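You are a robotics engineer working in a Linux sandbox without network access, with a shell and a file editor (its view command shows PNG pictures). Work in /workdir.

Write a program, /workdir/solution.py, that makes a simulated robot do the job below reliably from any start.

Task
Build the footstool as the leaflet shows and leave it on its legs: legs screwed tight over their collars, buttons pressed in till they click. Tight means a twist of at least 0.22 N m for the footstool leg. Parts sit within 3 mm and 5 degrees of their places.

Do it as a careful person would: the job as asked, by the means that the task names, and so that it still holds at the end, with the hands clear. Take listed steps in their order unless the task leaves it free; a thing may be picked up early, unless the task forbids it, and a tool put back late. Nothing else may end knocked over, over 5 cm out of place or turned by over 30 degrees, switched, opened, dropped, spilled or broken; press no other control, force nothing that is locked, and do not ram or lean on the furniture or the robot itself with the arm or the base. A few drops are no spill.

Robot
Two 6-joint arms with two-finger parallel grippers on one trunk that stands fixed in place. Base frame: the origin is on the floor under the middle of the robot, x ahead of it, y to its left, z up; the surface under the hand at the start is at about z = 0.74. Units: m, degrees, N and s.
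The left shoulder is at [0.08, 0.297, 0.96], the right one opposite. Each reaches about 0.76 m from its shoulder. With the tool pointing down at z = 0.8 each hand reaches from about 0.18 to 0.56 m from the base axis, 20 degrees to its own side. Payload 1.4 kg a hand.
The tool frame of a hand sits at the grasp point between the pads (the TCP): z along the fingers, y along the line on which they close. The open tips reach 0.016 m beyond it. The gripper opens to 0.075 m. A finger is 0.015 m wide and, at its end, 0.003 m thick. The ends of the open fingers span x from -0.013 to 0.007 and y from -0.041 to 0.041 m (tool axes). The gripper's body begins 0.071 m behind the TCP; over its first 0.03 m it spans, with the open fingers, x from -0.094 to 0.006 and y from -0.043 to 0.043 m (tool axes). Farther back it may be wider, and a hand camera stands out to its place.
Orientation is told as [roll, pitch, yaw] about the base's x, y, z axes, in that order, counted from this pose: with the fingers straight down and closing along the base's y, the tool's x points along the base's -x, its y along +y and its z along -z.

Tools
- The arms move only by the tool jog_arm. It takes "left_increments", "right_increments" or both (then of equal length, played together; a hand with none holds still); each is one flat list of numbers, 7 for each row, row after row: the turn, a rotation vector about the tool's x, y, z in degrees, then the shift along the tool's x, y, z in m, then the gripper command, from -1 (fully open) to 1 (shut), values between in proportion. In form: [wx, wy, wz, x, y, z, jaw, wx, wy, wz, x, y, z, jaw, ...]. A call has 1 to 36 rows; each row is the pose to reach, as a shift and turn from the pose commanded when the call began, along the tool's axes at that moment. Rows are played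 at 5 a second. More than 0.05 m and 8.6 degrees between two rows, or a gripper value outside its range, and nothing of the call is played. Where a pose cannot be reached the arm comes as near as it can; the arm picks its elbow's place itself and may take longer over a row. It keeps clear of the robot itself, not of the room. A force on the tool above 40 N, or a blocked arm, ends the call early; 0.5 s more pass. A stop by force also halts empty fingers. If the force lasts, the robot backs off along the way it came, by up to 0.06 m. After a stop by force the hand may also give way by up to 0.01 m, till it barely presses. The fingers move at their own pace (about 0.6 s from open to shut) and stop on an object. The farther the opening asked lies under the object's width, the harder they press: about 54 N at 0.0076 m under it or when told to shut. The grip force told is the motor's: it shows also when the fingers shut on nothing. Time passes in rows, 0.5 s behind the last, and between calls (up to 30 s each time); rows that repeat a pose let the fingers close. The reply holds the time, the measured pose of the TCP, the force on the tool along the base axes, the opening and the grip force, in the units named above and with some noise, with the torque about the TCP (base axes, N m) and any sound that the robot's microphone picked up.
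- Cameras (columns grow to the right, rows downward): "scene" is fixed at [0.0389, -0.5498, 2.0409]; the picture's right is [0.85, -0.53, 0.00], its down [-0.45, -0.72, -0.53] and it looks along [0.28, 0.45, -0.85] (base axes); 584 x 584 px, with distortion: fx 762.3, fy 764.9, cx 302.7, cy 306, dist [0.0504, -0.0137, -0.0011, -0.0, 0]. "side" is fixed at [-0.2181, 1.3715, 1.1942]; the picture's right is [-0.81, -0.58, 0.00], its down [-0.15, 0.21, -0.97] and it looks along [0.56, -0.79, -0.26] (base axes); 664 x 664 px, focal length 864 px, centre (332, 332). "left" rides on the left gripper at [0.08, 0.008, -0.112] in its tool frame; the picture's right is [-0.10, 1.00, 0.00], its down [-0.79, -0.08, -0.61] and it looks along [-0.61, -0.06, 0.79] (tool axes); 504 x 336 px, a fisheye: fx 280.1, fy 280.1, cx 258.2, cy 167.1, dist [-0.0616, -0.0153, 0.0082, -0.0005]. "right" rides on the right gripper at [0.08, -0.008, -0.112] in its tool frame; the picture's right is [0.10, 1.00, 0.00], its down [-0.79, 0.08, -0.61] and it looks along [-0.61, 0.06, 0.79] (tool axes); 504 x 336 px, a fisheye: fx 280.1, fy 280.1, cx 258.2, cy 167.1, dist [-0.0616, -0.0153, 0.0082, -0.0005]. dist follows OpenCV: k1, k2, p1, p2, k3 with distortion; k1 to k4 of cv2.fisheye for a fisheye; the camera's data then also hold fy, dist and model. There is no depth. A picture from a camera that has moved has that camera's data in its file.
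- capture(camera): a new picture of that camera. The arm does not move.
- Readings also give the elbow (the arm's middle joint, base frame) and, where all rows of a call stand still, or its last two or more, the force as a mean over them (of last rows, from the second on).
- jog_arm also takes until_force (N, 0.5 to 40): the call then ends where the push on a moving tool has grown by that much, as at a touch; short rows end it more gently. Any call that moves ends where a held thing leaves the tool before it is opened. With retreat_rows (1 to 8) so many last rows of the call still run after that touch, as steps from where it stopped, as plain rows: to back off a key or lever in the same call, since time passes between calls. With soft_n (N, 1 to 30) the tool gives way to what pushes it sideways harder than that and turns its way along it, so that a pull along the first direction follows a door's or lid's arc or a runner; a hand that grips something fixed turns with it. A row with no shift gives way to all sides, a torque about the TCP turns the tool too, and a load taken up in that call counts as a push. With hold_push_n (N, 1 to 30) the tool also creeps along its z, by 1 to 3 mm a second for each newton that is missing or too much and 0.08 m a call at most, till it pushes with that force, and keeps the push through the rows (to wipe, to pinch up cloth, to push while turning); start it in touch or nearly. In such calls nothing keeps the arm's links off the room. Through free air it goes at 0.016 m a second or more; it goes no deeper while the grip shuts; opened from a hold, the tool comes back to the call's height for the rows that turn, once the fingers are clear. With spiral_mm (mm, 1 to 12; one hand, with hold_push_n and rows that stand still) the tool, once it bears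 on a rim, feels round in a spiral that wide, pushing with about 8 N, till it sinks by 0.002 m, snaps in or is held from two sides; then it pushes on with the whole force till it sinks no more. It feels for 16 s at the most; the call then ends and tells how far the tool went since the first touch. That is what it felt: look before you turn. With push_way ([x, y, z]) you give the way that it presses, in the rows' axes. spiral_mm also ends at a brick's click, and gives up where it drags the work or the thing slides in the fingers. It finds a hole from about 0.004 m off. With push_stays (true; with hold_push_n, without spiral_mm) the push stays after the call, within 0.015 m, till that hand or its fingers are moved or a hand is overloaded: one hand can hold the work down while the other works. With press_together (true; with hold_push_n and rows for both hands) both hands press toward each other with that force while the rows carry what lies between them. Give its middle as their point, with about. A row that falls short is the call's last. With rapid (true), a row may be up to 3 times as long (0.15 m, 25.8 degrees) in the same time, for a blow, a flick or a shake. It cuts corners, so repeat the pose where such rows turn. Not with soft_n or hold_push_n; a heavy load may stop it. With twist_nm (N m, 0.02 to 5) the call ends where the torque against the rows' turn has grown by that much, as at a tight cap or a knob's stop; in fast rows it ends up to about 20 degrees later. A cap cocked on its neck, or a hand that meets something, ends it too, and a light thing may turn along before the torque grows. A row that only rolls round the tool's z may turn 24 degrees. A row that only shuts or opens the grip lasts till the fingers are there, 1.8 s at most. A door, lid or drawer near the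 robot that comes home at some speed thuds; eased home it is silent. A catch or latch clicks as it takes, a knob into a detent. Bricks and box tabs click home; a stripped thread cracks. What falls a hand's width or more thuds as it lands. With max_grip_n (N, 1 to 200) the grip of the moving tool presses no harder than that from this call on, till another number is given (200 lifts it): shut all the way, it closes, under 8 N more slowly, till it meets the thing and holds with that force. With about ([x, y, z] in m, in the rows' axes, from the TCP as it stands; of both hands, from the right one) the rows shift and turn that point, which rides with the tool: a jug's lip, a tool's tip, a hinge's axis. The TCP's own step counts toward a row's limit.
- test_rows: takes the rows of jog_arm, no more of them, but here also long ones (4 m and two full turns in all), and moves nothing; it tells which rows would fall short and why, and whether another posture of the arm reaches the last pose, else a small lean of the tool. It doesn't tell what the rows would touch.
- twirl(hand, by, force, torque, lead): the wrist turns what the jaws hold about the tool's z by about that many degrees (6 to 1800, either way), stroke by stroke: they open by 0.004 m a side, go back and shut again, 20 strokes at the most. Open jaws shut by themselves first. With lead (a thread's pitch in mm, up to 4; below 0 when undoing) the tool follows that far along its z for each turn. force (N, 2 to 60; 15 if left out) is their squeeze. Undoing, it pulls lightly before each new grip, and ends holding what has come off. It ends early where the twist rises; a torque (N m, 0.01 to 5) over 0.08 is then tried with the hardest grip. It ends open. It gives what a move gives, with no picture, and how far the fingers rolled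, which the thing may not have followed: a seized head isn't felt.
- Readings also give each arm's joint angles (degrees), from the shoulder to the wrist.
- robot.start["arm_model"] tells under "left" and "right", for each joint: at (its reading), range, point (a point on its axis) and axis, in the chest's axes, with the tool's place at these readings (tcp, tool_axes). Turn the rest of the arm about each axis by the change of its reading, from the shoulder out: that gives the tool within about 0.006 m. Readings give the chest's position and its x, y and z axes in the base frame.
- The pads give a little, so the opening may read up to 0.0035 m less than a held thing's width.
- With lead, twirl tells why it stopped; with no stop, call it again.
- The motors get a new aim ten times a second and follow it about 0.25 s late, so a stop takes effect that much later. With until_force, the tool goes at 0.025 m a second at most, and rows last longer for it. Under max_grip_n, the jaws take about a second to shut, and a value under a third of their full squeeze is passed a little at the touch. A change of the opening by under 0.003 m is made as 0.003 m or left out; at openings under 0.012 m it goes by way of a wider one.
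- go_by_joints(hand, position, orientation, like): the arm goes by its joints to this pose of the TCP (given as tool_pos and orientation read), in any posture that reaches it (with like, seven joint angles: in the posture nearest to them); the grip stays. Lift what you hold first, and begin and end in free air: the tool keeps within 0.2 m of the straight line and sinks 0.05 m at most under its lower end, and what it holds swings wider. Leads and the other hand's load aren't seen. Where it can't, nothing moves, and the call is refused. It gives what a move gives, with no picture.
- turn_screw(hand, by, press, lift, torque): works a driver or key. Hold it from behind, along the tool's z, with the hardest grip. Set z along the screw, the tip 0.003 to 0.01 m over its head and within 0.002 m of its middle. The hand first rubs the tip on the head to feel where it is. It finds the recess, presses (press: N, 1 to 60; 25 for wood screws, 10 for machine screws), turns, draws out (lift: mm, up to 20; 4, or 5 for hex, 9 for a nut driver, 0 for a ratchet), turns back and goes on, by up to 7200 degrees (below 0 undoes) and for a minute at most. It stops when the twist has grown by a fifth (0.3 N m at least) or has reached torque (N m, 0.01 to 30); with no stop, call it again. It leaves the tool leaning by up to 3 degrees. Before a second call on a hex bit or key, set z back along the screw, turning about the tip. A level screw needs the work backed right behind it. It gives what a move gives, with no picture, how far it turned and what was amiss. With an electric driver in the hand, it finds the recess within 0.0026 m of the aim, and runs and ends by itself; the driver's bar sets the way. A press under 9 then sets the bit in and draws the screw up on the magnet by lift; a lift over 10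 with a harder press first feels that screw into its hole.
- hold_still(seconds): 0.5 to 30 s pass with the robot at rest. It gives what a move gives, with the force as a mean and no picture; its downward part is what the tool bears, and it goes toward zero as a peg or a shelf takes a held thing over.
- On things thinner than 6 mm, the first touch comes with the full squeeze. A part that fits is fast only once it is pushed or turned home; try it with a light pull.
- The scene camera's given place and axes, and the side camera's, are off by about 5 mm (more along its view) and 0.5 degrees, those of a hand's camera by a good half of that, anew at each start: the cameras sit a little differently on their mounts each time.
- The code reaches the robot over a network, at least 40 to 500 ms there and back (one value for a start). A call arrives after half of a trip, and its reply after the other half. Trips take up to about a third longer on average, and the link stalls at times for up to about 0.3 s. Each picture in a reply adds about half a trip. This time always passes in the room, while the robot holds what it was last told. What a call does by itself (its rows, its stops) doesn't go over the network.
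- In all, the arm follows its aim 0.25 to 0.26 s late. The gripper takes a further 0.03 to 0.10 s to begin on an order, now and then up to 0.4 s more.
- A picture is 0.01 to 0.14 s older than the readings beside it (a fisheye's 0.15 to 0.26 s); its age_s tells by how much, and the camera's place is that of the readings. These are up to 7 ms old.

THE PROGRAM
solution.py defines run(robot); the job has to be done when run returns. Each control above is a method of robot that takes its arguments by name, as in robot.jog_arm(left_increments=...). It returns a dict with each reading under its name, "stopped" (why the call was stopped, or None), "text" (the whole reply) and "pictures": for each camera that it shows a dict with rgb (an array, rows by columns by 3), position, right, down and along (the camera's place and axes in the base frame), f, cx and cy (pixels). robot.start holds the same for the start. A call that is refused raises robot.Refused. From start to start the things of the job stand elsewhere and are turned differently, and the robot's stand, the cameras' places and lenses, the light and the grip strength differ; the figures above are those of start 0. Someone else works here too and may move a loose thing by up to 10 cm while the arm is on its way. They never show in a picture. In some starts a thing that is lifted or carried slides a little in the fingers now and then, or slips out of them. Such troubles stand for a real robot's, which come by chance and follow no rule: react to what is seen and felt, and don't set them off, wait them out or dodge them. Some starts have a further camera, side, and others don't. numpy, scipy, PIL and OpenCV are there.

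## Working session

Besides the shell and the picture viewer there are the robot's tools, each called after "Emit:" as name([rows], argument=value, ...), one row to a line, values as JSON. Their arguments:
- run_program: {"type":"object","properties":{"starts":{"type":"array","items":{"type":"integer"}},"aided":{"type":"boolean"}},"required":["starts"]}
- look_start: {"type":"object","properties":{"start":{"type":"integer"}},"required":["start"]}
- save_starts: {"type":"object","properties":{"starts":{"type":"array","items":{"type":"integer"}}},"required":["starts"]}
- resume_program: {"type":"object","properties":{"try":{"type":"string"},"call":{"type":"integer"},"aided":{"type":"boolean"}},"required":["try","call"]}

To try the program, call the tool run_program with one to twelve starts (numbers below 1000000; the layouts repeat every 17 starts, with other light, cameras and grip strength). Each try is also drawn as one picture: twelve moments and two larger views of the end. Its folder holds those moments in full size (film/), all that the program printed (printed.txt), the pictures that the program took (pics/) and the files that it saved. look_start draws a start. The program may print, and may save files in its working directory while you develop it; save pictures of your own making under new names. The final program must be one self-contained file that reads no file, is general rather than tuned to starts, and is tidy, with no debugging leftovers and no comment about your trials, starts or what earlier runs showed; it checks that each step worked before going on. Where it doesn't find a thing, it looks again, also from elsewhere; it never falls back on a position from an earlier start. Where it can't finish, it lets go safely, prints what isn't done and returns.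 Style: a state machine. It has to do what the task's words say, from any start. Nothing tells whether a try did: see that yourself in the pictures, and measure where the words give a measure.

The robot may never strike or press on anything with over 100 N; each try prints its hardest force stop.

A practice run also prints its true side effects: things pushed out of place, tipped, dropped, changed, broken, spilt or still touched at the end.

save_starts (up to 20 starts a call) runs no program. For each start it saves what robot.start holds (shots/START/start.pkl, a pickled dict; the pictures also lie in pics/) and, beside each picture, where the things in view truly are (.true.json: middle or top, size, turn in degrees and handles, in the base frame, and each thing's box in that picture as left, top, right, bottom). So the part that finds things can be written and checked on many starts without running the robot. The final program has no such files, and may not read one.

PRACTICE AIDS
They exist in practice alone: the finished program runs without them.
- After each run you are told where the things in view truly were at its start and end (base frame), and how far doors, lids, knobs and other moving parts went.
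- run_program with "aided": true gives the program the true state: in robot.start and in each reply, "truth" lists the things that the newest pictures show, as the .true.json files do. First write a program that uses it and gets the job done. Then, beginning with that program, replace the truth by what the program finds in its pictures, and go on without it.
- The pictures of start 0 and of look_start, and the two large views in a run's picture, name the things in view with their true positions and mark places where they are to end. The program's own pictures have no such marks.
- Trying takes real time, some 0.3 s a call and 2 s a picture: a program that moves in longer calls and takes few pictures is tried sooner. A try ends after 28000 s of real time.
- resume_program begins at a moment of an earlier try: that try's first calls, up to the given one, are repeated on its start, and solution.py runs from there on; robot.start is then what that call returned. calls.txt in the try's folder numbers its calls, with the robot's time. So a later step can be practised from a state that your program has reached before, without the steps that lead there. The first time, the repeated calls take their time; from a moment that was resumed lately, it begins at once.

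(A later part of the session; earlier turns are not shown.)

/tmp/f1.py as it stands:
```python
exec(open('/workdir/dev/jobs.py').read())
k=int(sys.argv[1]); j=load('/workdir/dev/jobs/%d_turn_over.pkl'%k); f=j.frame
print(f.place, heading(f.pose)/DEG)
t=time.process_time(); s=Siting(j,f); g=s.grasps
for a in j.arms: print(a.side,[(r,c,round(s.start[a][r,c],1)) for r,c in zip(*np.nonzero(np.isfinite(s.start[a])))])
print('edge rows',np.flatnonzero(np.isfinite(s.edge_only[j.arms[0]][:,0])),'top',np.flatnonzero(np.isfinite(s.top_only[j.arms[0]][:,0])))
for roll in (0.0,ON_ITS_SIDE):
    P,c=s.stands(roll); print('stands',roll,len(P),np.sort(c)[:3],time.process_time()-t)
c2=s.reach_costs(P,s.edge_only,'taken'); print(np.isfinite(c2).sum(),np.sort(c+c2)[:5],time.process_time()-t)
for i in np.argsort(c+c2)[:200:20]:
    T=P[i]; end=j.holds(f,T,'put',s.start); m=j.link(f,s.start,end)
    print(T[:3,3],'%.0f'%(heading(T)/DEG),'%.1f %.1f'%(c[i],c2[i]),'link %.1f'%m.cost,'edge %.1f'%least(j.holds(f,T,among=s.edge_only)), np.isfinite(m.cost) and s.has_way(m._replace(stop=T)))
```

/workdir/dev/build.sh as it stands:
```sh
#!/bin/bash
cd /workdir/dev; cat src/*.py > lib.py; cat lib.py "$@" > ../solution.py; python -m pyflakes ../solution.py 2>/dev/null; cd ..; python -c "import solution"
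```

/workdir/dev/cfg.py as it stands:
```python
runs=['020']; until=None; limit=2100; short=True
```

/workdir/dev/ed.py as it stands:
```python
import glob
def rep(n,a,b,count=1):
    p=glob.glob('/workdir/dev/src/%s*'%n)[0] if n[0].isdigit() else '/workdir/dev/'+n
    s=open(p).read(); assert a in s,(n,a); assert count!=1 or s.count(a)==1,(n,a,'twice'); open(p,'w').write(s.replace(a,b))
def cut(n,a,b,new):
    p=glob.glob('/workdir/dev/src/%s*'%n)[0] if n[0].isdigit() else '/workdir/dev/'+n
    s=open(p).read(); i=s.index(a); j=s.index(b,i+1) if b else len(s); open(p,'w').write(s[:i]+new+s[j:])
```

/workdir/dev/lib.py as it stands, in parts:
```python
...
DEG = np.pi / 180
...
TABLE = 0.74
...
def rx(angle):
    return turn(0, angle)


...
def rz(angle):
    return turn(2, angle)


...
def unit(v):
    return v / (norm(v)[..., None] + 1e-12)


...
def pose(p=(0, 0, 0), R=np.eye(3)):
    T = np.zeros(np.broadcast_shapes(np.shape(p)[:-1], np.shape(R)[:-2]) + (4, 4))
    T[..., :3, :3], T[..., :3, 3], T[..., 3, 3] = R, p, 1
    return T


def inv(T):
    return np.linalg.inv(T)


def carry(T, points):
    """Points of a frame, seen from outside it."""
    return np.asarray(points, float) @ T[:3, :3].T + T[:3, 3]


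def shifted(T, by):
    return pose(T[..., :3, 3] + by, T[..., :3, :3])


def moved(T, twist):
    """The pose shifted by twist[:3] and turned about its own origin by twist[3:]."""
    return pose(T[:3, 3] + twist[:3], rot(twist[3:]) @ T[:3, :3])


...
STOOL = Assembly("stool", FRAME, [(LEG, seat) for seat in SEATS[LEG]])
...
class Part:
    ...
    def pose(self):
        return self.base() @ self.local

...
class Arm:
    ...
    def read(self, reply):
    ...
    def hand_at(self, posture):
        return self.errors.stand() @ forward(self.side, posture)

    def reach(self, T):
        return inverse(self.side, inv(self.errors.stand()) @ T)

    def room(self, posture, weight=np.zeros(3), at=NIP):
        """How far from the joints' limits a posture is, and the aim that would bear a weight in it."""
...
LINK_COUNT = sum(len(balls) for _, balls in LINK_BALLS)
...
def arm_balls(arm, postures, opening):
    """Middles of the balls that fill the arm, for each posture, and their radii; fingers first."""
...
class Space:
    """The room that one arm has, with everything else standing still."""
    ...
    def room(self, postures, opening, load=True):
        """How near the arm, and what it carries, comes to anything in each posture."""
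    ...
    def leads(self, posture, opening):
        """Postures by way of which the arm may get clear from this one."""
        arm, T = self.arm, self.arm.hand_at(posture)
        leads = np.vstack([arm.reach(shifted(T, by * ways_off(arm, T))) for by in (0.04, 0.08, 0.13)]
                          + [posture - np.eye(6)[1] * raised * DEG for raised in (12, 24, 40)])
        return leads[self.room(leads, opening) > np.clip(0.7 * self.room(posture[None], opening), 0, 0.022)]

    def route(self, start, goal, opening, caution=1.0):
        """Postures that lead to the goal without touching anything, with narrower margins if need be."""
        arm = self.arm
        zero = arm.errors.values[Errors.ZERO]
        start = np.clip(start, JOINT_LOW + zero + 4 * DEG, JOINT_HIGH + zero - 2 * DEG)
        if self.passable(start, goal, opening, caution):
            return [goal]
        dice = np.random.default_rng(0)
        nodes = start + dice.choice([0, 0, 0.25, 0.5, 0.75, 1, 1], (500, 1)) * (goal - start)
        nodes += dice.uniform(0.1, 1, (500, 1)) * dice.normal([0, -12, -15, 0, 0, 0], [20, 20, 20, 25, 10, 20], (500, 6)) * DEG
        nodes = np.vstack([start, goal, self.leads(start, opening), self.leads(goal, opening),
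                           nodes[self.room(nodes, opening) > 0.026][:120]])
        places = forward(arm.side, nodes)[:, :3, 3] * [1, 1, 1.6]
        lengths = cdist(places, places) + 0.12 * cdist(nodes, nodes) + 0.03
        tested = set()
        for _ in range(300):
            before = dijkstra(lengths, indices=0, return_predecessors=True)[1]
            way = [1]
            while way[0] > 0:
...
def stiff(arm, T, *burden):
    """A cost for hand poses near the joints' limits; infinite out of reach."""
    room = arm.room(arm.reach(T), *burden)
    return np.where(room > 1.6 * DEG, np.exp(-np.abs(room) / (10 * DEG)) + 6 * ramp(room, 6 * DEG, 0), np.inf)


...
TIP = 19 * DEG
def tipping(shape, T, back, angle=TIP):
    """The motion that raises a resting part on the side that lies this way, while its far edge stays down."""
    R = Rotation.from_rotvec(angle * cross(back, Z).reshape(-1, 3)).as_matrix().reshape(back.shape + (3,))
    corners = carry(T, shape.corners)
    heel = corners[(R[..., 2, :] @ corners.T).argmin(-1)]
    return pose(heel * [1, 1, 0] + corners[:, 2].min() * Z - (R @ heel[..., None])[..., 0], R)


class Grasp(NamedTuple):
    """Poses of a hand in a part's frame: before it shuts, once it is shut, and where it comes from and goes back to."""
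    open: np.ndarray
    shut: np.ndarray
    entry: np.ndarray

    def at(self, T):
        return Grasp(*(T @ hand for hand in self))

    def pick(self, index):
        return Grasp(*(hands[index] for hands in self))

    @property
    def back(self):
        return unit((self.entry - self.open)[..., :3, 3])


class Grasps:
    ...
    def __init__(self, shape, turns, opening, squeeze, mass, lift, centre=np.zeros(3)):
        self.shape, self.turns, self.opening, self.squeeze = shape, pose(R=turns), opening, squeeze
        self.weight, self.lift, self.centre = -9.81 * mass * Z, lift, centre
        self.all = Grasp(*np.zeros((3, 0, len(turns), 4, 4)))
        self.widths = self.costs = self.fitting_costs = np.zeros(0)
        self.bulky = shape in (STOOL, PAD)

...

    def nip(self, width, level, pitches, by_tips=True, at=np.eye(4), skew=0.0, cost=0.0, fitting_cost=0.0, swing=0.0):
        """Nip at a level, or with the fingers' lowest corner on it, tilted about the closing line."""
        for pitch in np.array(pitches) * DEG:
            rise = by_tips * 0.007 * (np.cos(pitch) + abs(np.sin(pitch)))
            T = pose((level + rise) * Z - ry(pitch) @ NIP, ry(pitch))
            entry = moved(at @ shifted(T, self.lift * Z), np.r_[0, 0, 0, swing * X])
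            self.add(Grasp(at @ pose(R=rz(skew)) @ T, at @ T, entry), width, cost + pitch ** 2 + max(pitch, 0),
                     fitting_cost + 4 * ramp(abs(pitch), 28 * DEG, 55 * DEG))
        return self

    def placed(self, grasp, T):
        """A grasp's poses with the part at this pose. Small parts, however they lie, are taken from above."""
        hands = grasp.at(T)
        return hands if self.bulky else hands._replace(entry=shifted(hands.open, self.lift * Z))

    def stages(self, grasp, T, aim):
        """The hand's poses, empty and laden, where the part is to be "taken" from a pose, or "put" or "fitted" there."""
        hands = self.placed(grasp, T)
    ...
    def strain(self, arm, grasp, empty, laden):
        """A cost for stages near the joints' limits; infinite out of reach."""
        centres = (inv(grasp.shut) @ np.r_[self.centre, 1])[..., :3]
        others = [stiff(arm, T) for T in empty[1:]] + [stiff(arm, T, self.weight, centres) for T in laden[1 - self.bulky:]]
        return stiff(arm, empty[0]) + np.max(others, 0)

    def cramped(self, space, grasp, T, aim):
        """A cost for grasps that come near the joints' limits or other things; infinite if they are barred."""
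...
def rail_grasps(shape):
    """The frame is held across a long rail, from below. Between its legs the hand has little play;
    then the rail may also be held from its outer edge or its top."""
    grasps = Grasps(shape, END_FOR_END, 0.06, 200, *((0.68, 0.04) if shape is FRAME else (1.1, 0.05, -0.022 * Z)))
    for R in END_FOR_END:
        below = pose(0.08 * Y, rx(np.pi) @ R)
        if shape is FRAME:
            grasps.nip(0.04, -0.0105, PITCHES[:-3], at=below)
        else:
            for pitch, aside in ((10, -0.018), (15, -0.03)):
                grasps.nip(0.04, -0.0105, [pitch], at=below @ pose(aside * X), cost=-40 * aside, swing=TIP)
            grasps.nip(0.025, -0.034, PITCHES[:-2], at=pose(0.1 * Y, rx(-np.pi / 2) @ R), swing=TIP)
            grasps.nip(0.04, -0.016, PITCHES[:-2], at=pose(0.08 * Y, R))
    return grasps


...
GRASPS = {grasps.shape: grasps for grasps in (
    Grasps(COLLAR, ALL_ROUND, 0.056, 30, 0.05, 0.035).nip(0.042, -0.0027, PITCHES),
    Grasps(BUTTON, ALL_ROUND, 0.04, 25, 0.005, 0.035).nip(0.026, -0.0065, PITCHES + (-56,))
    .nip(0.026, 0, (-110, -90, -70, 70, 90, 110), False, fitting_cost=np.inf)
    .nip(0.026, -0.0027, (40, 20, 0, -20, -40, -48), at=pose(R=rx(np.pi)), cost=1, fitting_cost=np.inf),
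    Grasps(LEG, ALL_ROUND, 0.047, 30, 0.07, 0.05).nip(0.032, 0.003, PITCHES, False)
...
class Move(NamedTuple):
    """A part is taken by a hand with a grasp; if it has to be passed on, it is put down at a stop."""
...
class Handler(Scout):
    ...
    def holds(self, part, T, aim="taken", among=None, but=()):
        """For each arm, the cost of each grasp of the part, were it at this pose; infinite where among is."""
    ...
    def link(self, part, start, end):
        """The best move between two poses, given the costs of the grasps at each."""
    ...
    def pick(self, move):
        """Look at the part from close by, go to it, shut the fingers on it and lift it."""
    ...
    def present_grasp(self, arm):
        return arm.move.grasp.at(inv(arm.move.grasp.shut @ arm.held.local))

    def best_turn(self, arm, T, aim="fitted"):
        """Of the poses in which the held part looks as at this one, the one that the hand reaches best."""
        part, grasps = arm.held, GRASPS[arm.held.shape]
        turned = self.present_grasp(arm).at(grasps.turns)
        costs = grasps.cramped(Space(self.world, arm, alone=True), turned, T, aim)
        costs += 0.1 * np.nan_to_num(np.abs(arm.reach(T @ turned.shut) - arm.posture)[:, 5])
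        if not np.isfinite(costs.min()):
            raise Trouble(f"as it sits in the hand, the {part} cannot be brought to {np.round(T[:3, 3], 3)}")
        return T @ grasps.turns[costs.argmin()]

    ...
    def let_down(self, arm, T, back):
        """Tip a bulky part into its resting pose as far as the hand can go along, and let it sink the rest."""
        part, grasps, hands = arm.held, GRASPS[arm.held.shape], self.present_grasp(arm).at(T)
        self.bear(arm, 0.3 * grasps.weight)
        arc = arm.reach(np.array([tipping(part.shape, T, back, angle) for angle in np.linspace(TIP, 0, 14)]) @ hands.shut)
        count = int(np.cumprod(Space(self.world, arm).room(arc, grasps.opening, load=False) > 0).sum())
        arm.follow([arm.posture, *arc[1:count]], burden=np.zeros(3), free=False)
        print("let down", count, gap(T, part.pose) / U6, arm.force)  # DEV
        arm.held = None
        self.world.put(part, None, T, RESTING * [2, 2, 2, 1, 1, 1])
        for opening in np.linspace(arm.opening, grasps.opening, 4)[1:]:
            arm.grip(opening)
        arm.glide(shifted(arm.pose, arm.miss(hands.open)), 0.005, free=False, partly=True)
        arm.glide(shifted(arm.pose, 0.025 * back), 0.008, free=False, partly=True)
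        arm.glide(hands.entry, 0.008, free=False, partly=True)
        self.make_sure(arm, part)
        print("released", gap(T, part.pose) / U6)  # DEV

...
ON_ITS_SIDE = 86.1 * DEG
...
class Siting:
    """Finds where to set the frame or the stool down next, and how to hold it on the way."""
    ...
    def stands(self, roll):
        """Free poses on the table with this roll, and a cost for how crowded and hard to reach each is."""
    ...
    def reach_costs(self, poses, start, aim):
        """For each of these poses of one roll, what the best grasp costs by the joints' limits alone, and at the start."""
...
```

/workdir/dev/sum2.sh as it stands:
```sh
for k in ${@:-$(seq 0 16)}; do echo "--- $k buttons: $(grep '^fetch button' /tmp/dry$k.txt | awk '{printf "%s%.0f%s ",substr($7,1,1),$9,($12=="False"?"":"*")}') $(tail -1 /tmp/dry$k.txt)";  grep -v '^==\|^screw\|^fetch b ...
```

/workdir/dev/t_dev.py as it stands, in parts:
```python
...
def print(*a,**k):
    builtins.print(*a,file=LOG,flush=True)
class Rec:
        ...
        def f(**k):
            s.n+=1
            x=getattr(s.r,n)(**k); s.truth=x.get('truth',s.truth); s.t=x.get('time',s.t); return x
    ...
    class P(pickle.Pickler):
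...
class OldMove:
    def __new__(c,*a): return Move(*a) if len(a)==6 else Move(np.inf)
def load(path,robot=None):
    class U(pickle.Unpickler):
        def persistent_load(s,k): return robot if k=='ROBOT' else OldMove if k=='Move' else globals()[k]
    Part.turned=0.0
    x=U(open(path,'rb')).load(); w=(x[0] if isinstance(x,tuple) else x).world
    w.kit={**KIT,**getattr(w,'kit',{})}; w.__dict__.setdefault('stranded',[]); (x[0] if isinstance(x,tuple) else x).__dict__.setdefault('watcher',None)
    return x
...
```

```bash
cd /workdir/dev && cat >> /tmp/f1.py <<'E'
T=P[np.argmin(c+c2)]; move=j.link(f,s.start,j.holds(f,T,'put',s.start))._replace(stop=T)
grasps, space = g, Space(j.world, move.arm, [f], alone=True)
space.load = carry(inv(move.grasp.shut), f.shape.skin)
space.burden = grasps.weight, carry(inv(move.grasp.shut), grasps.centre)
turned = move.grasp.at(grasps.turns)
last = turned.pick(grasps.cramped(space, turned, move.stop, "put").argmin())
ends = grasps.stages(move.grasp, f.pose, "taken")[1][1], grasps.stages(last, move.stop, "put")[1][1]
Q=move.arm.reach(np.array(ends)); print(Q/DEG, space.room(Q,move.width), space.room(Q,move.width,False))
print(space.room(np.linspace(*Q,20),move.width)*1000)
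middles, radii = arm_balls(move.arm, Q, .04); TT=move.arm.hand_at(Q)
points = space.load @ TT[:, :3, :3].transpose(0, 2, 1) + TT[:, None, :3, 3]
print([(cdist(a, b[-LINK_COUNT:]) - radii[-LINK_COUNT:]).min(0)*1000 for a, b in zip(points, middles)])
E
python /tmp/f1.py 1 | tail -8
```

```text
[0.39 0.23 0.84] 112 1.9 0.5 link 1.7 edge 0.5 False
[0.39 0.21 0.84] 105 1.8 0.7 link 1.7 edge 0.7 False
[0.39 0.21 0.84] 38 2.1 0.4 link 1.8 edge 0.4 False
[0.46 0.26 0.84] 112 1.5 1.3 link 1.4 edge 1.3 False
[[ -33.01   22.1    38.19  -57.55    9.57  -79.35]
 [  -3.3    23.14   35.07 -119.44  -56.35   68.81]] [0.03 0.03] [0.04 0.06]
[ 28.62  19.89   4.88  -9.09 -21.11 -30.38 -36.17 -48.48 -61.9  -72.63 -79.85 -83.17 -83.55 -79.06 -69.7  -55.66 -37.32 -15.24   9.94  35.  ]
[array([216.12, 221.74, 242.09, 273.84, 265.12, 221.64, 178.79, 136.98,  96.61,  57.59,  27.72,  42.42]), array([180.95, 179.07, 191.47, 218.9 , 218.05, 181.94, 147.99, 118.25,  96.98,  79.53,  20.4 ,  57.27])]
```

```bash
cd /workdir/dev && python - <<'E'
from ed import *
rep('50',"""        nodes = np.vstack([start, goal, self.leads""","""        if len(self.load):
            T = arm.hand_at(nodes)
            lowest = (T[:, 2, :3] @ self.load.T).min(1) + T[:, 2, 3]
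            nodes = arm.reach(shifted(T, np.maximum(TABLE + dice.uniform(0.04, 0.11, 500) - lowest, 0)[:, None] * Z))
        nodes = np.vstack([start, goal, self.leads""")
E
bash build.sh t_dev.py;  time python /tmp/f1.py 1 | tail -15 | head -11
```

```text
308 [2.08 2.09 2.09 2.09 2.1 ] 0.374562486
[0.44 0.16 0.84] 38 1.5 0.6 link 1.4 edge 0.6 False
[0.44 0.23 0.84] 112 1.5 0.6 link 1.5 edge 0.6 False
[0.42 0.16 0.84] 38 1.6 0.6 link 1.5 edge 0.6 False
[0.46 0.14 0.84] 38 1.4 0.8 link 1.4 edge 0.8 False
[0.49 0.19 0.84] 120 1.9 0.4 link 1.8 edge 0.4 False
[0.51 0.26 0.84] 128 1.8 0.5 link 1.7 edge 0.5 False
[0.39 0.23 0.84] 112 1.9 0.5 link 1.7 edge 0.5 False
[0.39 0.21 0.84] 105 1.8 0.7 link 1.7 edge 0.7 False
[0.39 0.21 0.84] 38 2.1 0.4 link 1.8 edge 0.4 False
[0.46 0.26 0.84] 112 1.5 1.3 link 1.4 edge 1.3 False
real	0m46.331s
user	0m45.398s
sys	0m0.095s
```

```bash
cd /workdir/dev && cat > /tmp/f2.py <<'E'
exec(open('/workdir/dev/jobs.py').read())
k=int(sys.argv[1]); j=load('/workdir/dev/jobs/%d_turn_over.pkl'%k); f=j.frame
s=Siting(j,f); g=s.grasps
P,c=s.stands(ON_ITS_SIDE); c2=s.reach_costs(P,s.edge_only,'taken')
T=P[np.argmin(c+c2)]; move=j.link(f,s.start,j.holds(f,T,'put',s.start))._replace(stop=T)
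grasps, space = g, Space(j.world, move.arm, [f], alone=True); arm=move.arm
space.load = carry(inv(move.grasp.shut), f.shape.skin)
space.burden = grasps.weight, carry(inv(move.grasp.shut), grasps.centre)
H=f.pose@move.grasp.shut; print(H)
back=move.grasp.at(f.pose).back; print('back',back, 'centre in hand',space.burden[1])
out=unit((H[:3,3]-f.place)*[1,1,0]); out=f.pose[:3,1]*np.sign(out@f.pose[:3,1])
for a in range(0,100,10):
    Hh=shifted(tipping(STOOL,f.pose,out,a*DEG)@H,.035*Z); q=arm.reach(Hh[None])
    print(a,Hh[:3,3],q[0]/DEG,space.room(q,.04)*1000, arm.room(q,*space.burden)/DEG)
E
python /tmp/f2.py 1
```

```text
[[-0.38  0.92 -0.07  0.32]
 [-0.91 -0.38 -0.16  0.21]
 [-0.17  0.    0.98  0.76]
 [ 0.    0.    0.    1.  ]]
back [0. 0. 1.] centre in hand [0.01 0.08 0.02]
0 [0.32 0.21 0.79] [-33.01  22.1   38.19 -57.55   9.57 -79.35] [28.62] [35.47]
10 [0.33 0.21 0.82] [-31.91  25.87  24.26 -37.75   8.   -80.69] [35.] [31.09]
20 [0.34 0.2  0.85] [-30.92  32.93   8.09 -18.94   6.82 -82.12] [35.] [12.28]
30 [0.36 0.19 0.88] [-30.05  42.94 -11.16   0.04   5.98 -83.54] [-1000.] [-7.79]
40 [0.37 0.19 0.91] [-29.32  57.2  -37.11  21.52   5.43 -84.89] [-1000.] [-31.57]
50 [0.4  0.18 0.93] [-28.71    nan    nan    nan   5.1  -86.15] [-1000.] [-57.3]
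60 [0.42 0.17 0.94] [-28.21    nan    nan    nan   4.96 -87.3 ] [-1000.] [-57.3]
70 [0.45 0.16 0.95] [-27.8     nan    nan    nan   4.96 -88.35] [-1000.] [-57.3]
80 [0.48 0.14 0.96] [-27.47    nan    nan    nan   5.08 -89.31] [-1000.] [-57.3]
90 [0.49 0.14 0.95] [-27.41    nan    nan    nan   5.1  -90.17] [-1000.] [-57.3]
```

```bash
cd /workdir/dev && python - <<'E'
from ed import *
rep('50',"""        nodes = start + dice.choice([0, 0, 0.25, 0.5, 0.75, 1, 1], (500, 1)) * (goal - start)
""","""        shares = dice.choice([0, 0, 0.25, 0.5, 0.75, 1, 1], (500, 6))
        nodes = start + np.where(dice.random((500, 6)) < 0.7, shares[:, :1], shares) * (goal - start)
""")
E
bash build.sh t_dev.py;  time python /tmp/f1.py 1 | tail -15 | head -11
```

```text
308 [2.08 2.09 2.09 2.09 2.1 ] 0.309802971
[0.44 0.16 0.84] 38 1.5 0.6 link 1.4 edge 0.6 False
[0.44 0.23 0.84] 112 1.5 0.6 link 1.5 edge 0.6 False
[0.42 0.16 0.84] 38 1.6 0.6 link 1.5 edge 0.6 False
[0.46 0.14 0.84] 38 1.4 0.8 link 1.4 edge 0.8 False
[0.49 0.19 0.84] 120 1.9 0.4 link 1.8 edge 0.4 False
[0.51 0.26 0.84] 128 1.8 0.5 link 1.7 edge 0.5 False
[0.39 0.23 0.84] 112 1.9 0.5 link 1.7 edge 0.5 False
[0.39 0.21 0.84] 105 1.8 0.7 link 1.7 edge 0.7 False
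[0.39 0.21 0.84] 38 2.1 0.4 link 1.8 edge 0.4 False
[0.46 0.26 0.84] 112 1.5 1.3 link 1.4 edge 1.3 False
real	0m35.453s
user	0m35.341s
sys	0m0.074s
```

```bash
cd /workdir/dev && head -8 /tmp/f2.py > /tmp/f3.py && cat >> /tmp/f3.py <<'E'
turned = move.grasp.at(grasps.turns)
cc=grasps.cramped(space, turned, move.stop, "put"); last = turned.pick(cc.argmin())
ends = grasps.stages(move.grasp, f.pose, "taken")[1][1], grasps.stages(last, move.stop, "put")[1][1]
print(ends[1])
Q=move.arm.reach(np.array(ends))
print(len(space.leads(Q[0],.04)),len(space.leads(Q[1],.04)))
old=space.passable; L=[]
def p(a,b,o,c):
    r=old(a,b,o,c); L.append((a,b,r)); return r
space.passable=p
try: space.route(*Q,.04)
except Trouble as e: print(e)
print(len(L),sum(r for _,_,r in L))
for a,b,r in L:
    if r: print(a/DEG,b/DEG)
print(Q/DEG)
print(sum(np.allclose(a,Q[0]) for a,b,r in L),sum(np.allclose(b,Q[1]) for a,b,r in L))
E
python /tmp/f3.py 1 | cut -c1-120 | head -60
```

```text
[[ 0.88 -0.16 -0.44  0.46]
 [ 0.47  0.21  0.86  0.11]
 [-0.05 -0.97  0.26  0.95]
 [ 0.    0.    0.    1.  ]]
23 18
the left arm finds no free way
387 86
[-33.01  22.1   38.19 -57.55   9.57 -79.35] [-31.72  20.97  32.52 -57.62   5.88 -80.24]
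[-33.01  22.1   38.19 -57.55   9.57 -79.35] [-31.98  21.14  36.4  -55.89  11.59 -82.52]
[-33.01  22.1   38.19 -57.55   9.57 -79.35] [-36.72  20.15  33.13 -54.83   7.44 -78.12]
[-33.01  22.1   38.19 -57.55   9.57 -79.35] [-33.01  10.1   38.19 -57.55   9.57 -79.35]
[-33.01  22.1   38.19 -57.55   9.57 -79.35] [-31.03  18.05  23.9  -53.68  12.86 -76.97]
[-33.01  22.1   38.19 -57.55   9.57 -79.35] [-39.21  20.    34.2  -50.44   9.22 -73.07]
[-33.01  22.1   38.19 -57.55   9.57 -79.35] [-38.03  19.8   30.22 -51.04   9.01 -80.39]
[-33.01  22.1   38.19 -57.55   9.57 -79.35] [-36.53  18.2   31.01 -61.69   9.5  -85.2 ]
[-33.01  22.1   38.19 -57.55   9.57 -79.35] [-34.32  16.31  34.63 -47.99   9.5  -78.02]
[-33.01  22.1   38.19 -57.55   9.57 -79.35] [-33.65  16.09  34.8  -48.05   9.54 -78.7 ]
[-33.01  22.1   38.19 -57.55   9.57 -79.35] [-24.75  14.78  30.85 -77.65 -11.45 -72.48]
[-33.01  22.1   38.19 -57.55   9.57 -79.35] [-32.97  15.92  34.99 -48.18   9.57 -79.38]
[-33.01  22.1   38.19 -57.55   9.57 -79.35] [-35.39  21.19  18.31 -52.93  15.23 -70.33]
[-33.01  22.1   38.19 -57.55   9.57 -79.35] [-35.54  18.12  24.9  -77.     6.88 -62.53]
[-33.01  22.1   38.19 -57.55   9.57 -79.35] [-28.46  16.16  36.75 -50.95   9.76 -83.95]
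[-33.01  22.1   38.19 -57.55   9.57 -79.35] [-30.01  13.86  28.15 -75.73  -8.57 -77.38]
[-33.01  22.1   38.19 -57.55   9.57 -79.35] [-30.86  19.39  34.89 -76.63   7.08 -82.54]
[-33.01  22.1   38.19 -57.55   9.57 -79.35] [-38.97  16.07  32.47 -48.25   8.25 -83.46]
[-33.01  22.1   38.19 -57.55   9.57 -79.35] [-34.45  12.59  42.75 -52.36   9.5  -77.88]
[-33.01  22.1   38.19 -57.55   9.57 -79.35] [-32.06  18.92  31.17 -83.79  10.21 -74.21]
[-33.01  22.1   38.19 -57.55   9.57 -79.35] [-25.59  18.71  38.76 -56.01   9.84 -86.87]
[-33.01  22.1   38.19 -57.55   9.57 -79.35] [-21.43  15.32  28.82 -71.18   9.35 -77.92]
[-33.01  22.1   38.19 -57.55   9.57 -79.35] [-30.31  12.56  33.35 -44.47  10.01 -81.76]
[-33.01  22.1   38.19 -57.55   9.57 -79.35] [-31.17  13.32  34.05 -48.07  14.33 -87.46]
[-33.01  22.1   38.19 -57.55   9.57 -79.35] [-33.01  -1.9   38.19 -57.55   9.57 -79.35]
[-33.01  22.1   38.19 -57.55   9.57 -79.35] [-45.02  19.1   28.95 -43.37   8.79 -67.21]
[-33.01  22.1   38.19 -57.55   9.57 -79.35] [-33.66  20.46  30.95 -84.54  10.7  -82.92]
[-33.01  22.1   38.19 -57.55   9.57 -79.35] [-35.61  11.92  29.72 -38.48   9.44 -76.71]
[-33.01  22.1   38.19 -57.55   9.57 -79.35] [-35.34  -0.3   50.01 -58.06  10.94 -59.83]
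[-33.01  22.1   38.19 -57.55   9.57 -79.35] [-34.28  11.47  30.05 -38.57   9.51 -78.05]
[-33.01  22.1   38.19 -57.55   9.57 -79.35] [-35.15  16.06  33.5  -39.24   8.65 -81.13]
[-33.01  22.1   38.19 -57.55   9.57 -79.35] [-32.94  11.12  30.41 -38.8    9.57 -79.42]
[-33.01  22.1   38.19 -57.55   9.57 -79.35] [-11.86   8.13  25.56 -68.18 -21.67 -75.55]
[-33.01  22.1   38.19 -57.55   9.57 -79.35] [-20.91  17.13  10.86 -39.44 -11.49 -82.46]
[-33.01  22.1   38.19 -57.55   9.57 -79.35] [-28.19  -1.4   40.64 -85.88   9.01 -81.14]
[-33.01  22.1   38.19 -57.55   9.57 -79.35] [-48.11  18.38  29.52 -75.03  12.74 -68.52]
[-33.01  22.1   38.19 -57.55   9.57 -79.35] [-30.94  15.05  28.82 -38.92  15.02 -88.22]
[-33.01  22.1   38.19 -57.55   9.57 -79.35] [-23.86  11.37  33.88 -44.09   9.88 -88.62]
[-33.01  22.1   38.19 -57.55   9.57 -79.35] [ -31.85   22.34   32.87  -76.39    9.45 -103.38]
[-33.01  22.1   38.19 -57.55   9.57 -79.35] [-36.22   2.88  45.88 -45.49   9.4  -76.09]
[-33.01  22.1   38.19 -57.55   9.57 -79.35] [-31.38   9.79  26.34 -46.55 -26.31 -85.5 ]
[-33.01  22.1   38.19 -57.55   9.57 -79.35] [-18.07  16.27  37.91 -54.03   9.95 -94.5 ]
[-33.01  22.1   38.19 -57.55   9.57 -79.35] [-11.89   2.13  26.77 -53.77 -44.11 -80.73]
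[-33.01  22.1   38.19 -57.55   9.57 -79.35] [-17.86  23.1   22.65 -43.1   16.35 -83.39]
[-33.01  22.1   38.19 -57.55   9.57 -79.35] [-51.62  19.62  20.67 -34.63   8.19 -60.56]
[-33.01  22.1   38.19 -57.55   9.57 -79.35] [ -45.5    16.75   24.15  -46.27    9.18 -102.56]
[-33.01  22.1   38.19 -57.55   9.57 -79.35] [-38.77  17.02  24.72 -24.26  10.07 -78.81]
[-33.01  22.1   38.19 -57.55   9.57 -79.35] [-37.19   8.45  21.8  -26.82   9.34 -75.11]
[-33.01  22.1   38.19 -57.55   9.57 -79.35] [-35.07   7.71  22.3  -26.93   9.46 -77.26]
[-33.01  22.1   38.19 -57.55   9.57 -79.35] [-32.89   7.11  22.87 -27.26   9.57 -79.46]
[-33.01  22.1   38.19 -57.55   9.57 -79.35] [ -34.57   20.13   38.26 -121.65    9.35  -79.27]
[-33.01  22.1   38.19 -57.55   9.57 -79.35] [ -28.7    21.67   37.34 -121.7     9.07  -78.03]
[-33.01  22.1   38.19 -57.55   9.57 -79.35] [ -33.23   15.8    36.12 -116.14   11.09  -77.23]
```

```bash
cd /workdir/dev && head -8 /tmp/f2.py > /tmp/f3.py && cat >> /tmp/f3.py <<'E'
np.set_printoptions(precision=0)
space.bodies=[]
for q4 in (-50,-85,-120):
  print('q4',q4)
  for q5 in range(-80,81,20):
    q=np.array([[0,0,0,q4,q5,q6] for q6 in range(-105,106,15)])*DEG
    print('%4d'%q5,' '.join('%4d'%v for v in space.room(q,.04)*1000))
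print(inv(move.grasp.shut)[:3,3]*1000)
E
python /tmp/f3.py 1 | cut -c1-120 | head -60
```

```text
q4 -50
 -80 -1000 -1000 -1000 -1000 -1000 -1000 -1000 -1000 -1000 -1000 -1000 -1000 -1000 -1000 -1000
 -60   12   12   14    8    7    0  -14  -12  -16    0   14   29   42   55   60
 -40   35   35   28   22   15    0  -14  -12  -16    0   14   29   42   55   60
 -20   52   48   41   28   15    0  -14  -12  -16    0   14   29   42   55   60
   0   60   52   41   28   15    0  -14  -12  -16    0   14   29   42   55   60
  20   60   52   41   28   15    0  -14  -12  -16    0   14   29   42   50   53
  40   60   52   41   28   15    0  -14  -12  -16    0   14   21   28   35   35
  60   60   52   41   28   15    0  -14  -12  -16    0    7    7   12   12   14
  80 -1000 -1000 -1000 -1000 -1000 -1000 -1000 -1000 -1000 -1000 -1000 -1000 -1000 -1000 -1000
q4 -85
 -80  -10  -12   -4   -4   -6   -5  -14  -12  -16    0   14   29   42   44   54
 -60   12   12   14    8    7    0  -14  -12  -16    0   14   29   42   55   60
 -40   35   35   28   22   15    0  -14  -12  -16    0   14   29   42   55   60
 -20   52   48   41   28   15    0  -14  -12  -16    0   14   29   42   55   60
   0   60   52   41   28   15    0  -14  -12  -16    0   14   29   42   55   60
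  20   60   52   41   28   15    0  -14  -12  -16    0   14   29   42   50   53
  40   60   52   41   28   15    0  -14  -12  -16    0   14   21   28   35   35
  60   60   52   41   28   15    0  -14  -12  -16    0    7    7   12   12   14
  80   57   43   41   28   15    0  -14  -12  -16   -3   -4   -7  -10  -12   -4
q4 -120
 -80  -10  -12   -4   -4   -6   -5  -14  -12  -16    0   14   29   42   53   41
 -60   12   12   14    8    7    0  -14  -12  -16    0   14   29   42   55   60
 -40   35   35   28   22   15    0  -14  -12  -16    0   14   29   42   55   60
 -20   52   48   41   28   15    0  -14  -12  -16    0   14   29   42   55   60
   0   60   52   41   28   15    0  -14  -12  -16    0   14   29   42   55   60
  20   60   52   41   28   15    0  -14  -12  -16    0   14   29   42   50   53
  40   60   52   41   28   15    0  -14  -12  -16    0   14   21   28   35   35
  60   60   52   41   28   15    0  -14  -12  -16    0    7    7   12   12   14
  80   41   51   41   28   15    0  -14  -12  -16   -3   -4   -7  -10  -12   -4
[17. 80. -4.]
```

```bash
cd /workdir/dev && python - <<'E'
from ed import *
rep('60','''    """Poses of a hand in a part's frame: before it shuts, once it is shut, and where it comes from and goes back to."""
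    open: np.ndarray
    shut: np.ndarray
    entry: np.ndarray

    def at(self, T):
        return Grasp(*(T @ hand for hand in self))
''','''    """Poses of a hand in a part's frame: before it shuts, once it is shut, and where it comes from and goes back to.
    Where the part reaches up to the wrist, the last joint has to stay turned to one side (+1 or -1)."""
    open: np.ndarray
    shut: np.ndarray
    entry: np.ndarray
    side: int = 0

    def at(self, T):
        return Grasp(T @ self.open, T @ self.shut, T @ self.entry, self.side + 0 * (T @ self.open)[..., 0, 0])
''')
rep('60',"self.all = Grasp(*np.zeros((3, 0, len(turns), 4, 4)))","self.all = Grasp(*np.zeros((3, 0, len(turns), 4, 4)), np.zeros((0, len(turns))))")
rep('60',"fitting_cost=0.0, swing=0.0):","fitting_cost=0.0, swing=0.0, side=0):")
rep('60',"Grasp(at @ pose(R=rz(skew)) @ T, at @ T, entry)","Grasp(at @ pose(R=rz(skew)) @ T, at @ T, entry, side)")
rep('60',"""        return stiff(arm, empty[0]) + np.max(others, 0)
""","""        wrist = np.any(grasp.side) and grasp.side * (grasp.side * 52 * DEG - arm.reach(laden[0])[..., 5]) > 0
        return stiff(arm, empty[0]) + np.max(others, 0) + np.where(wrist, np.inf, 0)
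""")
rep('60',"""            for pitch, aside in ((10, -0.018), (15, -0.03)):
                grasps.nip(0.04, -0.0105, [pitch], at=below @ pose(aside * X), cost=-40 * aside, swing=TIP)
""","""            for side in (1, -1):
                for pitch, aside in ((10, -0.018), (15, -0.03)):
                    grasps.nip(0.04, -0.0105, [pitch], at=below @ pose(aside * X), cost=-40 * aside, swing=TIP, side=side)
""")
rep('t_dev.py',"return Move(*a) if len(a)==6 else Move(np.inf)","return Move(*a) if len(a)==6 else Move(np.inf)")
E
bash build.sh t_dev.py;  time python /tmp/f1.py 1 | cut -c1-200| head -18
```

```text
[0.39 0.16 0.75] -112.50000004707184
right []
left [(np.int64(2), np.int64(0), np.float64(0.6)), (np.int64(3), np.int64(0), np.float64(0.9)), (np.int64(26), np.int64(0), np.float64(0.6)), (np.int64(27), np.int64(0), np.float64(0.9))]
edge rows [ 4  5  6  7  8  9 10 11 12 13 14 30 31 32 33 34 35 36 37 38 39 40] top [15 16 17 18 19 20 21 22 23 24 25 41 42 43 44 45 46 47 48 49 50 51]
stands 0.0 0 [] 0.10686734900000006
stands 1.5027284859671177 0 [] 0.253828673
0 [] 0.253927483Traceback (most recent call last):
  File "/tmp/f1.py", line 13, in <module>
    T=P[np.argmin(c+c2)]; move=j.link(f,s.start,j.holds(f,T,'put',s.start))._replace(stop=T)
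        ~~~~~~~~~^^^^^^
    return _wrapfunc(a, 'argmin', axis=axis, out=out, **kwds)
    return bound(*args, **kwds)
ValueError: attempt to get argmin of an empty sequence

real	0m0.996s
user	0m0.893s
sys	0m0.068s
```

```bash
cd /workdir/dev && cat > /tmp/f4.py <<'E'
exec(open('/workdir/dev/jobs.py').read())
np.set_printoptions(precision=0)
k=int(sys.argv[1]); j=load('/workdir/dev/jobs/%d_turn_over.pkl'%k); f=j.frame
g=GRASPS[STOOL]; arm=j.arms[1]; sp=Space(j.world,arm,[f],alone=True)
for r in (0,1,26,27):
    gr=g.all.pick((r,1)); e,l=g.stages(gr,f.pose,'taken')
    for T in e+l: q=arm.reach(T[None]); print(r,T[:3,3]*1000,q[0]/DEG,sp.room(q,.06,False)*1000)
E
python /tmp/f4.py 1
```

```text
0 [460. 116. 763.] [-15.  54. -10. -42. -10.  82.] [6.]
0 [460. 116. 809.] [-16.  74. -57.   4.  -8.  84.] [-1000.]
0 [460. 116. 763.] [-15.  54. -10. -42. -10.  82.] [6.]
0 [460. 116. 794.] [-15.  51. -11. -37. -10.  82.] [37.]
1 [455. 106. 763.] [-15.  55. -10. -42. -15.  82.] [6.]
1 [455. 106. 809.] [-15.  73. -54.   3. -13.  83.] [-1000.]
1 [455. 106. 763.] [-15.  55. -10. -42. -15.  82.] [6.]
1 [455. 106. 794.] [-15.  51. -11. -37. -15.  82.] [37.]
26 [472. 147. 763.] [-29.  54.  -9. -42.  10. -83.] [6.]
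26 [472. 147. 809.] [-29.  73. -56.   3.   8. -84.] [-1000.]
26 [472. 147. 763.] [-29.  54.  -9. -42.  10. -83.] [6.]
26 [472. 147. 794.] [-29.  50. -11. -37.  10. -83.] [37.]
27 [476. 157. 763.] [-30.  55. -10. -42.  15. -83.] [6.]
27 [476. 157. 809.] [-29.  73. -53.   2.  13. -84.] [-1000.]
27 [476. 157. 763.] [-30.  55. -10. -42.  15. -83.] [6.]
27 [476. 157. 794.] [-30.  51. -11. -38.  15. -83.] [37.]
```

```bash
cd /workdir/dev && python - <<'E'
from ed import *
rep('60',"fitting_cost=0.0, swing=0.0, side=0):","fitting_cost=0.0, side=0):")
rep('60',"""            entry = moved(at @ shifted(T, self.lift * Z), np.r_[0, 0, 0, swing * X])
""","""            entry = at @ shifted(T, self.lift * Z)
""")
rep('60',"cost=-40 * aside, swing=TIP, side=side)","cost=-40 * aside, side=side)")
rep('60',"rx(-np.pi / 2) @ R), swing=TIP)","rx(-np.pi / 2) @ R))")
rep('60','''        """A grasp's poses with the part at this pose. Small parts, however they lie, are taken from above."""
        hands = grasp.at(T)
''','''        """A grasp's poses with the part at this pose. Small parts, however they lie, are taken from above."""
        hands = grasp.at(T)
        if self.shape is STOOL:
            steeper = tipping(STOOL, T, hands.back) @ hands.entry
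            return hands._replace(entry=pose(hands.entry[..., :3, 3], steeper[..., :3, :3]))
''')
rep('60',"""        part, grasps, hands = arm.held, GRASPS[arm.held.shape], self.present_grasp(arm).at(T)
""","""        part, grasps = arm.held, GRASPS[arm.held.shape]
        hands = grasps.placed(self.present_grasp(arm), T)
""")
E
bash build.sh t_dev.py;  time python /tmp/f1.py 1 | cut -c1-200| head -18 | tail -13
```

```text
stands 1.5027284859671177 495 [1.34 1.37 1.37] 0.299126576
402 [1.8  1.81 1.83 1.83 1.84] 0.437362752
[0.49 0.23 0.84] 112 1.5 0.4 link 1.4 edge 0.4 True
[0.46 0.19 0.84] 105 1.6 0.3 link 1.5 edge 0.3 True
[0.46 0.14 0.84] 45 1.5 0.4 link 1.4 edge 0.4 True
[0.44 0.11 0.84] 38 1.6 0.4 link 1.5 edge 0.4 True
[0.54 0.23 0.84] 112 1.5 0.5 link 1.3 edge 0.5 True
[0.54 0.21 0.84] 112 1.5 0.5 link 1.4 edge 0.5 True
[0.51 0.16 0.84] 112 1.7 0.4 link 1.6 edge 0.4 True
[0.54 0.19 0.84] 112 1.6 0.5 link 1.4 edge 0.5 True
[0.39 0.16 0.84] 38 1.9 0.3 link 1.7 edge 0.3 True
[0.44 0.21 0.84] 120 2.0 0.2 link 2.0 edge 0.2 True
[[ -29.27   50.3   -10.78  -37.42    9.73  -83.13]
real	0m3.876s
user	0m3.736s
sys	0m0.106s
```

```bash
cd /workdir/dev && time BEGIN=turn_over UNTIL=slats timeout 550 python fake.py; for k in $(seq 0 16); do echo "-- $k $(cat /tmp/dry$k.txt | grep -v '^== [ts]' | sed 's/ at .[^]]*]//;s/shift stool//;s/cost //'| cut -c1-90 | uniq | tr '\n' ';')"; done
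```

```text
-- 0  left 3.4 pitch 170 [0.49 0.38 0.84] 135;let down 11 [ 5.37  5.37 -0.52 -3.09  3.09  0.  ] [-0.7 -0.2 -0.4]; left 8.8 pitch 90 [0.51 0.33 0.89] 150;let down 11 [ 5.87 10.2   6.48 -3.8   2.19 -0.  ] [-0.7 -0.2 -0.4];rest 6.3818554499613445 [0.91 1.48 0.98 3.  ];== end cpu 13 t 95;
-- 1  left 3.0 pitch 170 [0.44 0.16 0.84] 38;let down 10 [ 6.18 -8.05 -0.25  4.63  3.55 -0.  ] [1.7 2.7 1. ]; left 5.0 pitch 90 [0.44 0.23 0.89] 30;let down 11 [  5.87 -10.2    6.48   3.8    2.19   0.  ] [1.7 2.7 1. ];rest 3.131228849861166 [0.11 0.41 0.51 2.1 ];== end cpu 15 t 100;
-- 2  left 3.2 pitch 170 [0.51 0.33 0.84] 128;let down 12 [ 4.06  3.11 -0.42 -1.78  2.31  0.  ] [0.  0.6 0.1]; left 13.8 pitch 90 [0.56 0.4  0.89] 90;let down 10 [15.8   0.02  8.43 -0.01  5.85 -0.  ] [0.  0.6 0.1]; left 8.1 pitch 90 [0.49 0.35 0.89] 68;turn_over: the left arm cannot reach [0.45 0.4  0.89]; left 8.8 pitch 90 [0.51 0.35 0.89] 60;turn_over: the left arm cannot reach [0.45 0.4  0.89];== end cpu 28 t 105;
-- 3  left 3.2 pitch 170 [ 0.44 -0.08  0.84] 15;let down 14 [-0.  0.  0.  0. -0. -0.] [-0.7  0.2  0. ]; right 9.7 pitch 90 [0.49 0.11 0.89] 75;let down 14 [-0. -0. -0. -0.  0. -0.] [-0.8  0.2 -1.7];rest 7.628717391316625 [0.88 0.57 3.43 2.76];== end cpu 23 t 107;
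-- 4  left 3.4 pitch 170 [0.42 0.11 0.84] 98;let down 10 [10.07  1.33 -0.25 -0.76  5.78  0.  ] [0.8 1.9 2. ]; left 15.4 pitch 90 [0.46 0.07 0.89] 112;let down 12 [ 7.2   2.99  4.42 -1.12  2.7  -0.  ] [0.8 1.9 2. ]; left 5.0 pitch 28 [0.42 0.14 0.89] 15;let down 14 [ 0.  0.  0.  0. -0.  0.] [0.8 1.9 2. ];rest 3.3213637084776875 [0.13 0.33 0.41 2.45];== end cpu 25 t 139;
-- 5  left 3.0 pitch 170 [0.39 0.09 0.84] 90;let down 10 [10.15 -0.   -0.25 -0.    5.83 -0.  ] [2.1 1.2 1.1]; left 13.2 pitch 90 [0.46 0.11 0.89] 135;let down 13 [ 2.73  2.74  2.26 -1.03  1.03 -0.  ] [2.1 1.2 1.1];rest 9.953738398934597 [1.11 1.78 1.73 5.34];== end cpu 25 t 93;
-- 6 turn_over: there is no room to turn the stool over;== end cpu 1 t 5;
-- 7  left 3.9 pitch 170 [0.46 0.19 0.84] 45;let down 11 [ 5.37 -5.37 -0.52  3.09  3.09 -0.  ] [ 0.   0.6 -0.4]; left 5.4 pitch 90 [0.46 0.26 0.89] 23;let down 11 [  4.49 -10.88   6.47   4.05   1.67  -0.  ] [ 0.   0.6 -0.4];rest 3.437238449248871 [0.28 0.66 0.8  1.69];== end cpu 15 t 98;
-- 8  left 3.2 pitch 170 [0.51 0.14 0.84] 105;let down 11 [ 7.34  1.97 -0.52 -1.13  4.23  0.  ] [-0.1  0.4  0. ]; left 17.5 pitch 90 [0.54 0.07 0.89] 120;let down 11 [10.19  5.9   6.48 -2.2   3.79  0.  ] [-0.1  0.4  0. ]; left 11.9 pitch 44 [0.51 0.09 0.89] 30;let down 14 [ 0. -0.  0. -0. -0. -0.] [-0.1  0.4  0. ];rest 8.36964256226032 [1.7  0.66 0.62 5.39];== end cpu 32 t 142;
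-- 9  left 3.0 pitch 170 [0.46 0.21 0.84] 45;let down 10 [ 7.18 -7.18 -0.25  4.12  4.12 -0.  ] [1.1 2.5 2.3]; left 12.1 pitch 90 [0.44 0.28 0.89] 7;let down 12 [ 1.01 -7.73  4.42  2.9   0.38 -0.  ] [1.1 2.5 2.3];rest 8.777068431683002 [0.14 1.13 0.81 6.7 ];== end cpu 26 t 101;
-- 10  left 3.0 pitch 170 [0.46 0.16 0.84] 38;let down 10 [ 6.18 -8.05 -0.25  4.63  3.55 -0.  ] [ 0.1 -0.3  0. ]; right 15.2 pitch 44 [0.49 0.14 0.89] 105;let down 14 [ 0.  0.  0.  0. -0. -0.] [ 0.7 -0.3 -0.7];rest 10.634061147448346 [2.49 0.58 1.9  5.66];== end cpu 21 t 107;
-- 11  left 3.1 pitch 170 [0.42 0.16 0.84] 38;let down 10 [ 6.18 -8.05 -0.25  4.63  3.55 -0.  ] [ 0.3  0.3 -0.3]; left 14.2 pitch 90 [0.42 0.19 0.89] 15;let down 11 [  3.03 -11.37   6.48   4.24   1.13  -0.  ] [ 0.3  0.3 -0.3];rest 22.336172509857143 [0.07 9.79 9.79 2.68];== end cpu 27 t 100;
-- 12  left 3.0 pitch 170 [0.46 0.16 0.84] 38;let down 10 [ 6.18 -8.05 -0.25  4.63  3.55 -0.  ] [ 1.3  0.9 -0.4]; left 7.4 pitch 90 [0.46 0.14 0.89] 0;let down 11 [ -0.01 -11.77   6.48   4.38  -0.    -0.  ] [ 1.3  0.9 -0.4];rest 4.993888181452317 [0.65 0.79 0.9  2.65];== end cpu 15 t 99;
-- 13  left 2.9 pitch 170 [ 0.44 -0.03  0.84] 23;let down 12 [ 1.96 -4.72 -0.42  2.69  1.12 -0.  ] [-0.2  0.5 -0.2]; right 15.0 pitch 40 [0.42 0.09 0.89] 38;let down 14 [ 0. -0.  0. -0. -0. -0.] [-0.4  0.2  0.5]; left 28.5 pitch 20 [0.42 0.07 0.89] 38;let down 14 [ 0. -0.  0. -0. -0. -0.] [-0.2  0.5 -0.2];rest 25.73729282653746 [2.22 9.75 9.75 4.03];== end cpu 34 t 151;
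-- 14  left 3.0 pitch 170 [ 0.44 -0.01  0.84] 23;let down 12 [ 1.96 -4.72 -0.42  2.69  1.12 -0.  ] [1.7 2.6 2. ]; right 9.3 pitch 90 [0.46 0.19 0.89] 128;let down 12 [ 6.18  4.75  4.41 -1.78  2.32  0.  ] [ 0.9 -2.   1.7];rest 6.990880791445024 [0.39 0.77 2.59 3.24];== end cpu 14 t 107;
-- 15  left 3.2 pitch 170 [0.44 0.14 0.84] 98;let down 11 [ 7.54  0.99 -0.52 -0.57  4.34  0.  ] [0.9 1.6 1.8]; left 8.7 pitch 90 [0.51 0.19 0.89] 45;let down 12 [ 5.52 -5.5   4.42  2.06  2.07 -0.  ] [0.9 1.6 1.8];rest 3.9750690515054874 [0.92 0.61 0.69 1.76];== end cpu 13 t 97;
-- 16  left 3.0 pitch 170 [0.46 0.26 0.84] 52;let down 10 [ 8.05 -6.18 -0.25  3.55  4.63 -0.  ] [ 0.   0.3 -0.3]; left 4.7 pitch 90 [0.49 0.26 0.89] 38;let down 11 [ 7.16 -9.35  6.48  3.48  2.67 -0.  ] [ 0.   0.3 -0.3];rest 2.8777084582977857 [0.47 0.53 0.62 1.26];== end cpu 12 t 100;
real	2m57.497s
user	5m38.065s
sys	0m3.608s
```

```bash
cd /workdir && grep -H '=== turn_over' runs/020_*/log.txt | awk '!s[$1]++'; echo "runs=['020']; until='pad'; limit=500; short=True" > dev/cfg.py
```

```text
runs/020_start0/log.txt:=== turn_over call 293 t 504 cpu 27
runs/020_start1/log.txt:=== turn_over call 325 t 578 cpu 23
runs/020_start15/log.txt:=== turn_over call 410 t 711 cpu 32
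runs/020_start16/log.txt:=== turn_over call 295 t 514 cpu 24
```

Emit:
resume_program(try="020_start1", call=325, aided=true)

```text
start 1: the program ran to its end; ended at 762 s after 95 calls; force stops 0; side effects: none; picture: runs/022_start1/film.png
truly, at the start (base frame, m): footstool frame middle [0.472, 0.217, 0.762], turned 81.0 degrees; leg collar middle [0.449, -0.173, 0.744], turned -176.0 degrees; leg collar middle [0.473, -0.036, 0.744], turned 10.0 degrees; leg collar middle [0.506, -0.313, 0.744], turned 70.0 degrees; leg collar middle [0.226, -0.024, 0.744], turned 70.0 degrees; footstool slat middle [0.248, 0.305, 0.746], turned 159.0 degrees; footstool slat middle [0.255, 0.122, 0.746], turned 4.0 degrees; footstool pad middle [0.41, 0.593, 0.767], turned -93.0 degrees; footstool leg middle [0.501, -0.241, 0.805], turned -52.0 degrees; footstool leg middle [0.553, 0.024, 0.805], turned -103.0 degrees; footstool leg middle [0.552, -0.123, 0.805], turned 89.0 degrees; footstool leg middle [0.628, -0.189, 0.805], turned 89.0 degrees; footstool button middle [0.316, 0.107, 0.751], turned 38.0 degrees; footstool button middle [0.311, -0.299, 0.751], turned -86.0 degrees; footstool button middle [0.685, -0.197, 0.751], turned 143.0 degrees; footstool button middle [0.573, -0.037, 0.751], turned 45.0 degrees
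truly, at the end (base frame, m): footstool frame middle [0.439, 0.208, 0.885], turned 30.0 degrees; leg collar middle [0.449, -0.173, 0.744], turned -176.0 degrees; leg collar middle [0.473, -0.036, 0.744], turned 10.0 degrees; leg collar middle [0.506, -0.313, 0.744], turned 70.0 degrees; leg collar middle [0.226, -0.024, 0.744], turned 70.0 degrees; footstool slat middle [0.483, 0.233, 0.901], turned 29.0 degrees; footstool slat middle [0.395, 0.183, 0.901], turned 30.0 degrees; footstool pad middle [0.41, 0.593, 0.767], turned -93.0 degrees; footstool leg middle [0.375, 0.082, 0.805], turned -22.0 degrees; footstool leg middle [0.298, 0.218, 0.805], turned -135.0 degrees; footstool leg middle [0.503, 0.335, 0.805], turned 136.0 degrees; footstool leg middle [0.58, 0.199, 0.805], turned 152.0 degrees; footstool button middle [0.23, 0.633, 0.748], turned 154.0 degrees; footstool button middle [0.311, -0.299, 0.751], turned -86.0 degrees; footstool button middle [0.685, -0.197, 0.751], turned 143.0 degrees; footstool button middle [0.573, -0.037, 0.751], turned 45.0 degrees
resumed /workdir/runs/020_start1/state_325_578.0.pkl 0.0051
ended ('pad', 420, 762.4) t 762.4 real 228 cpu 24
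```

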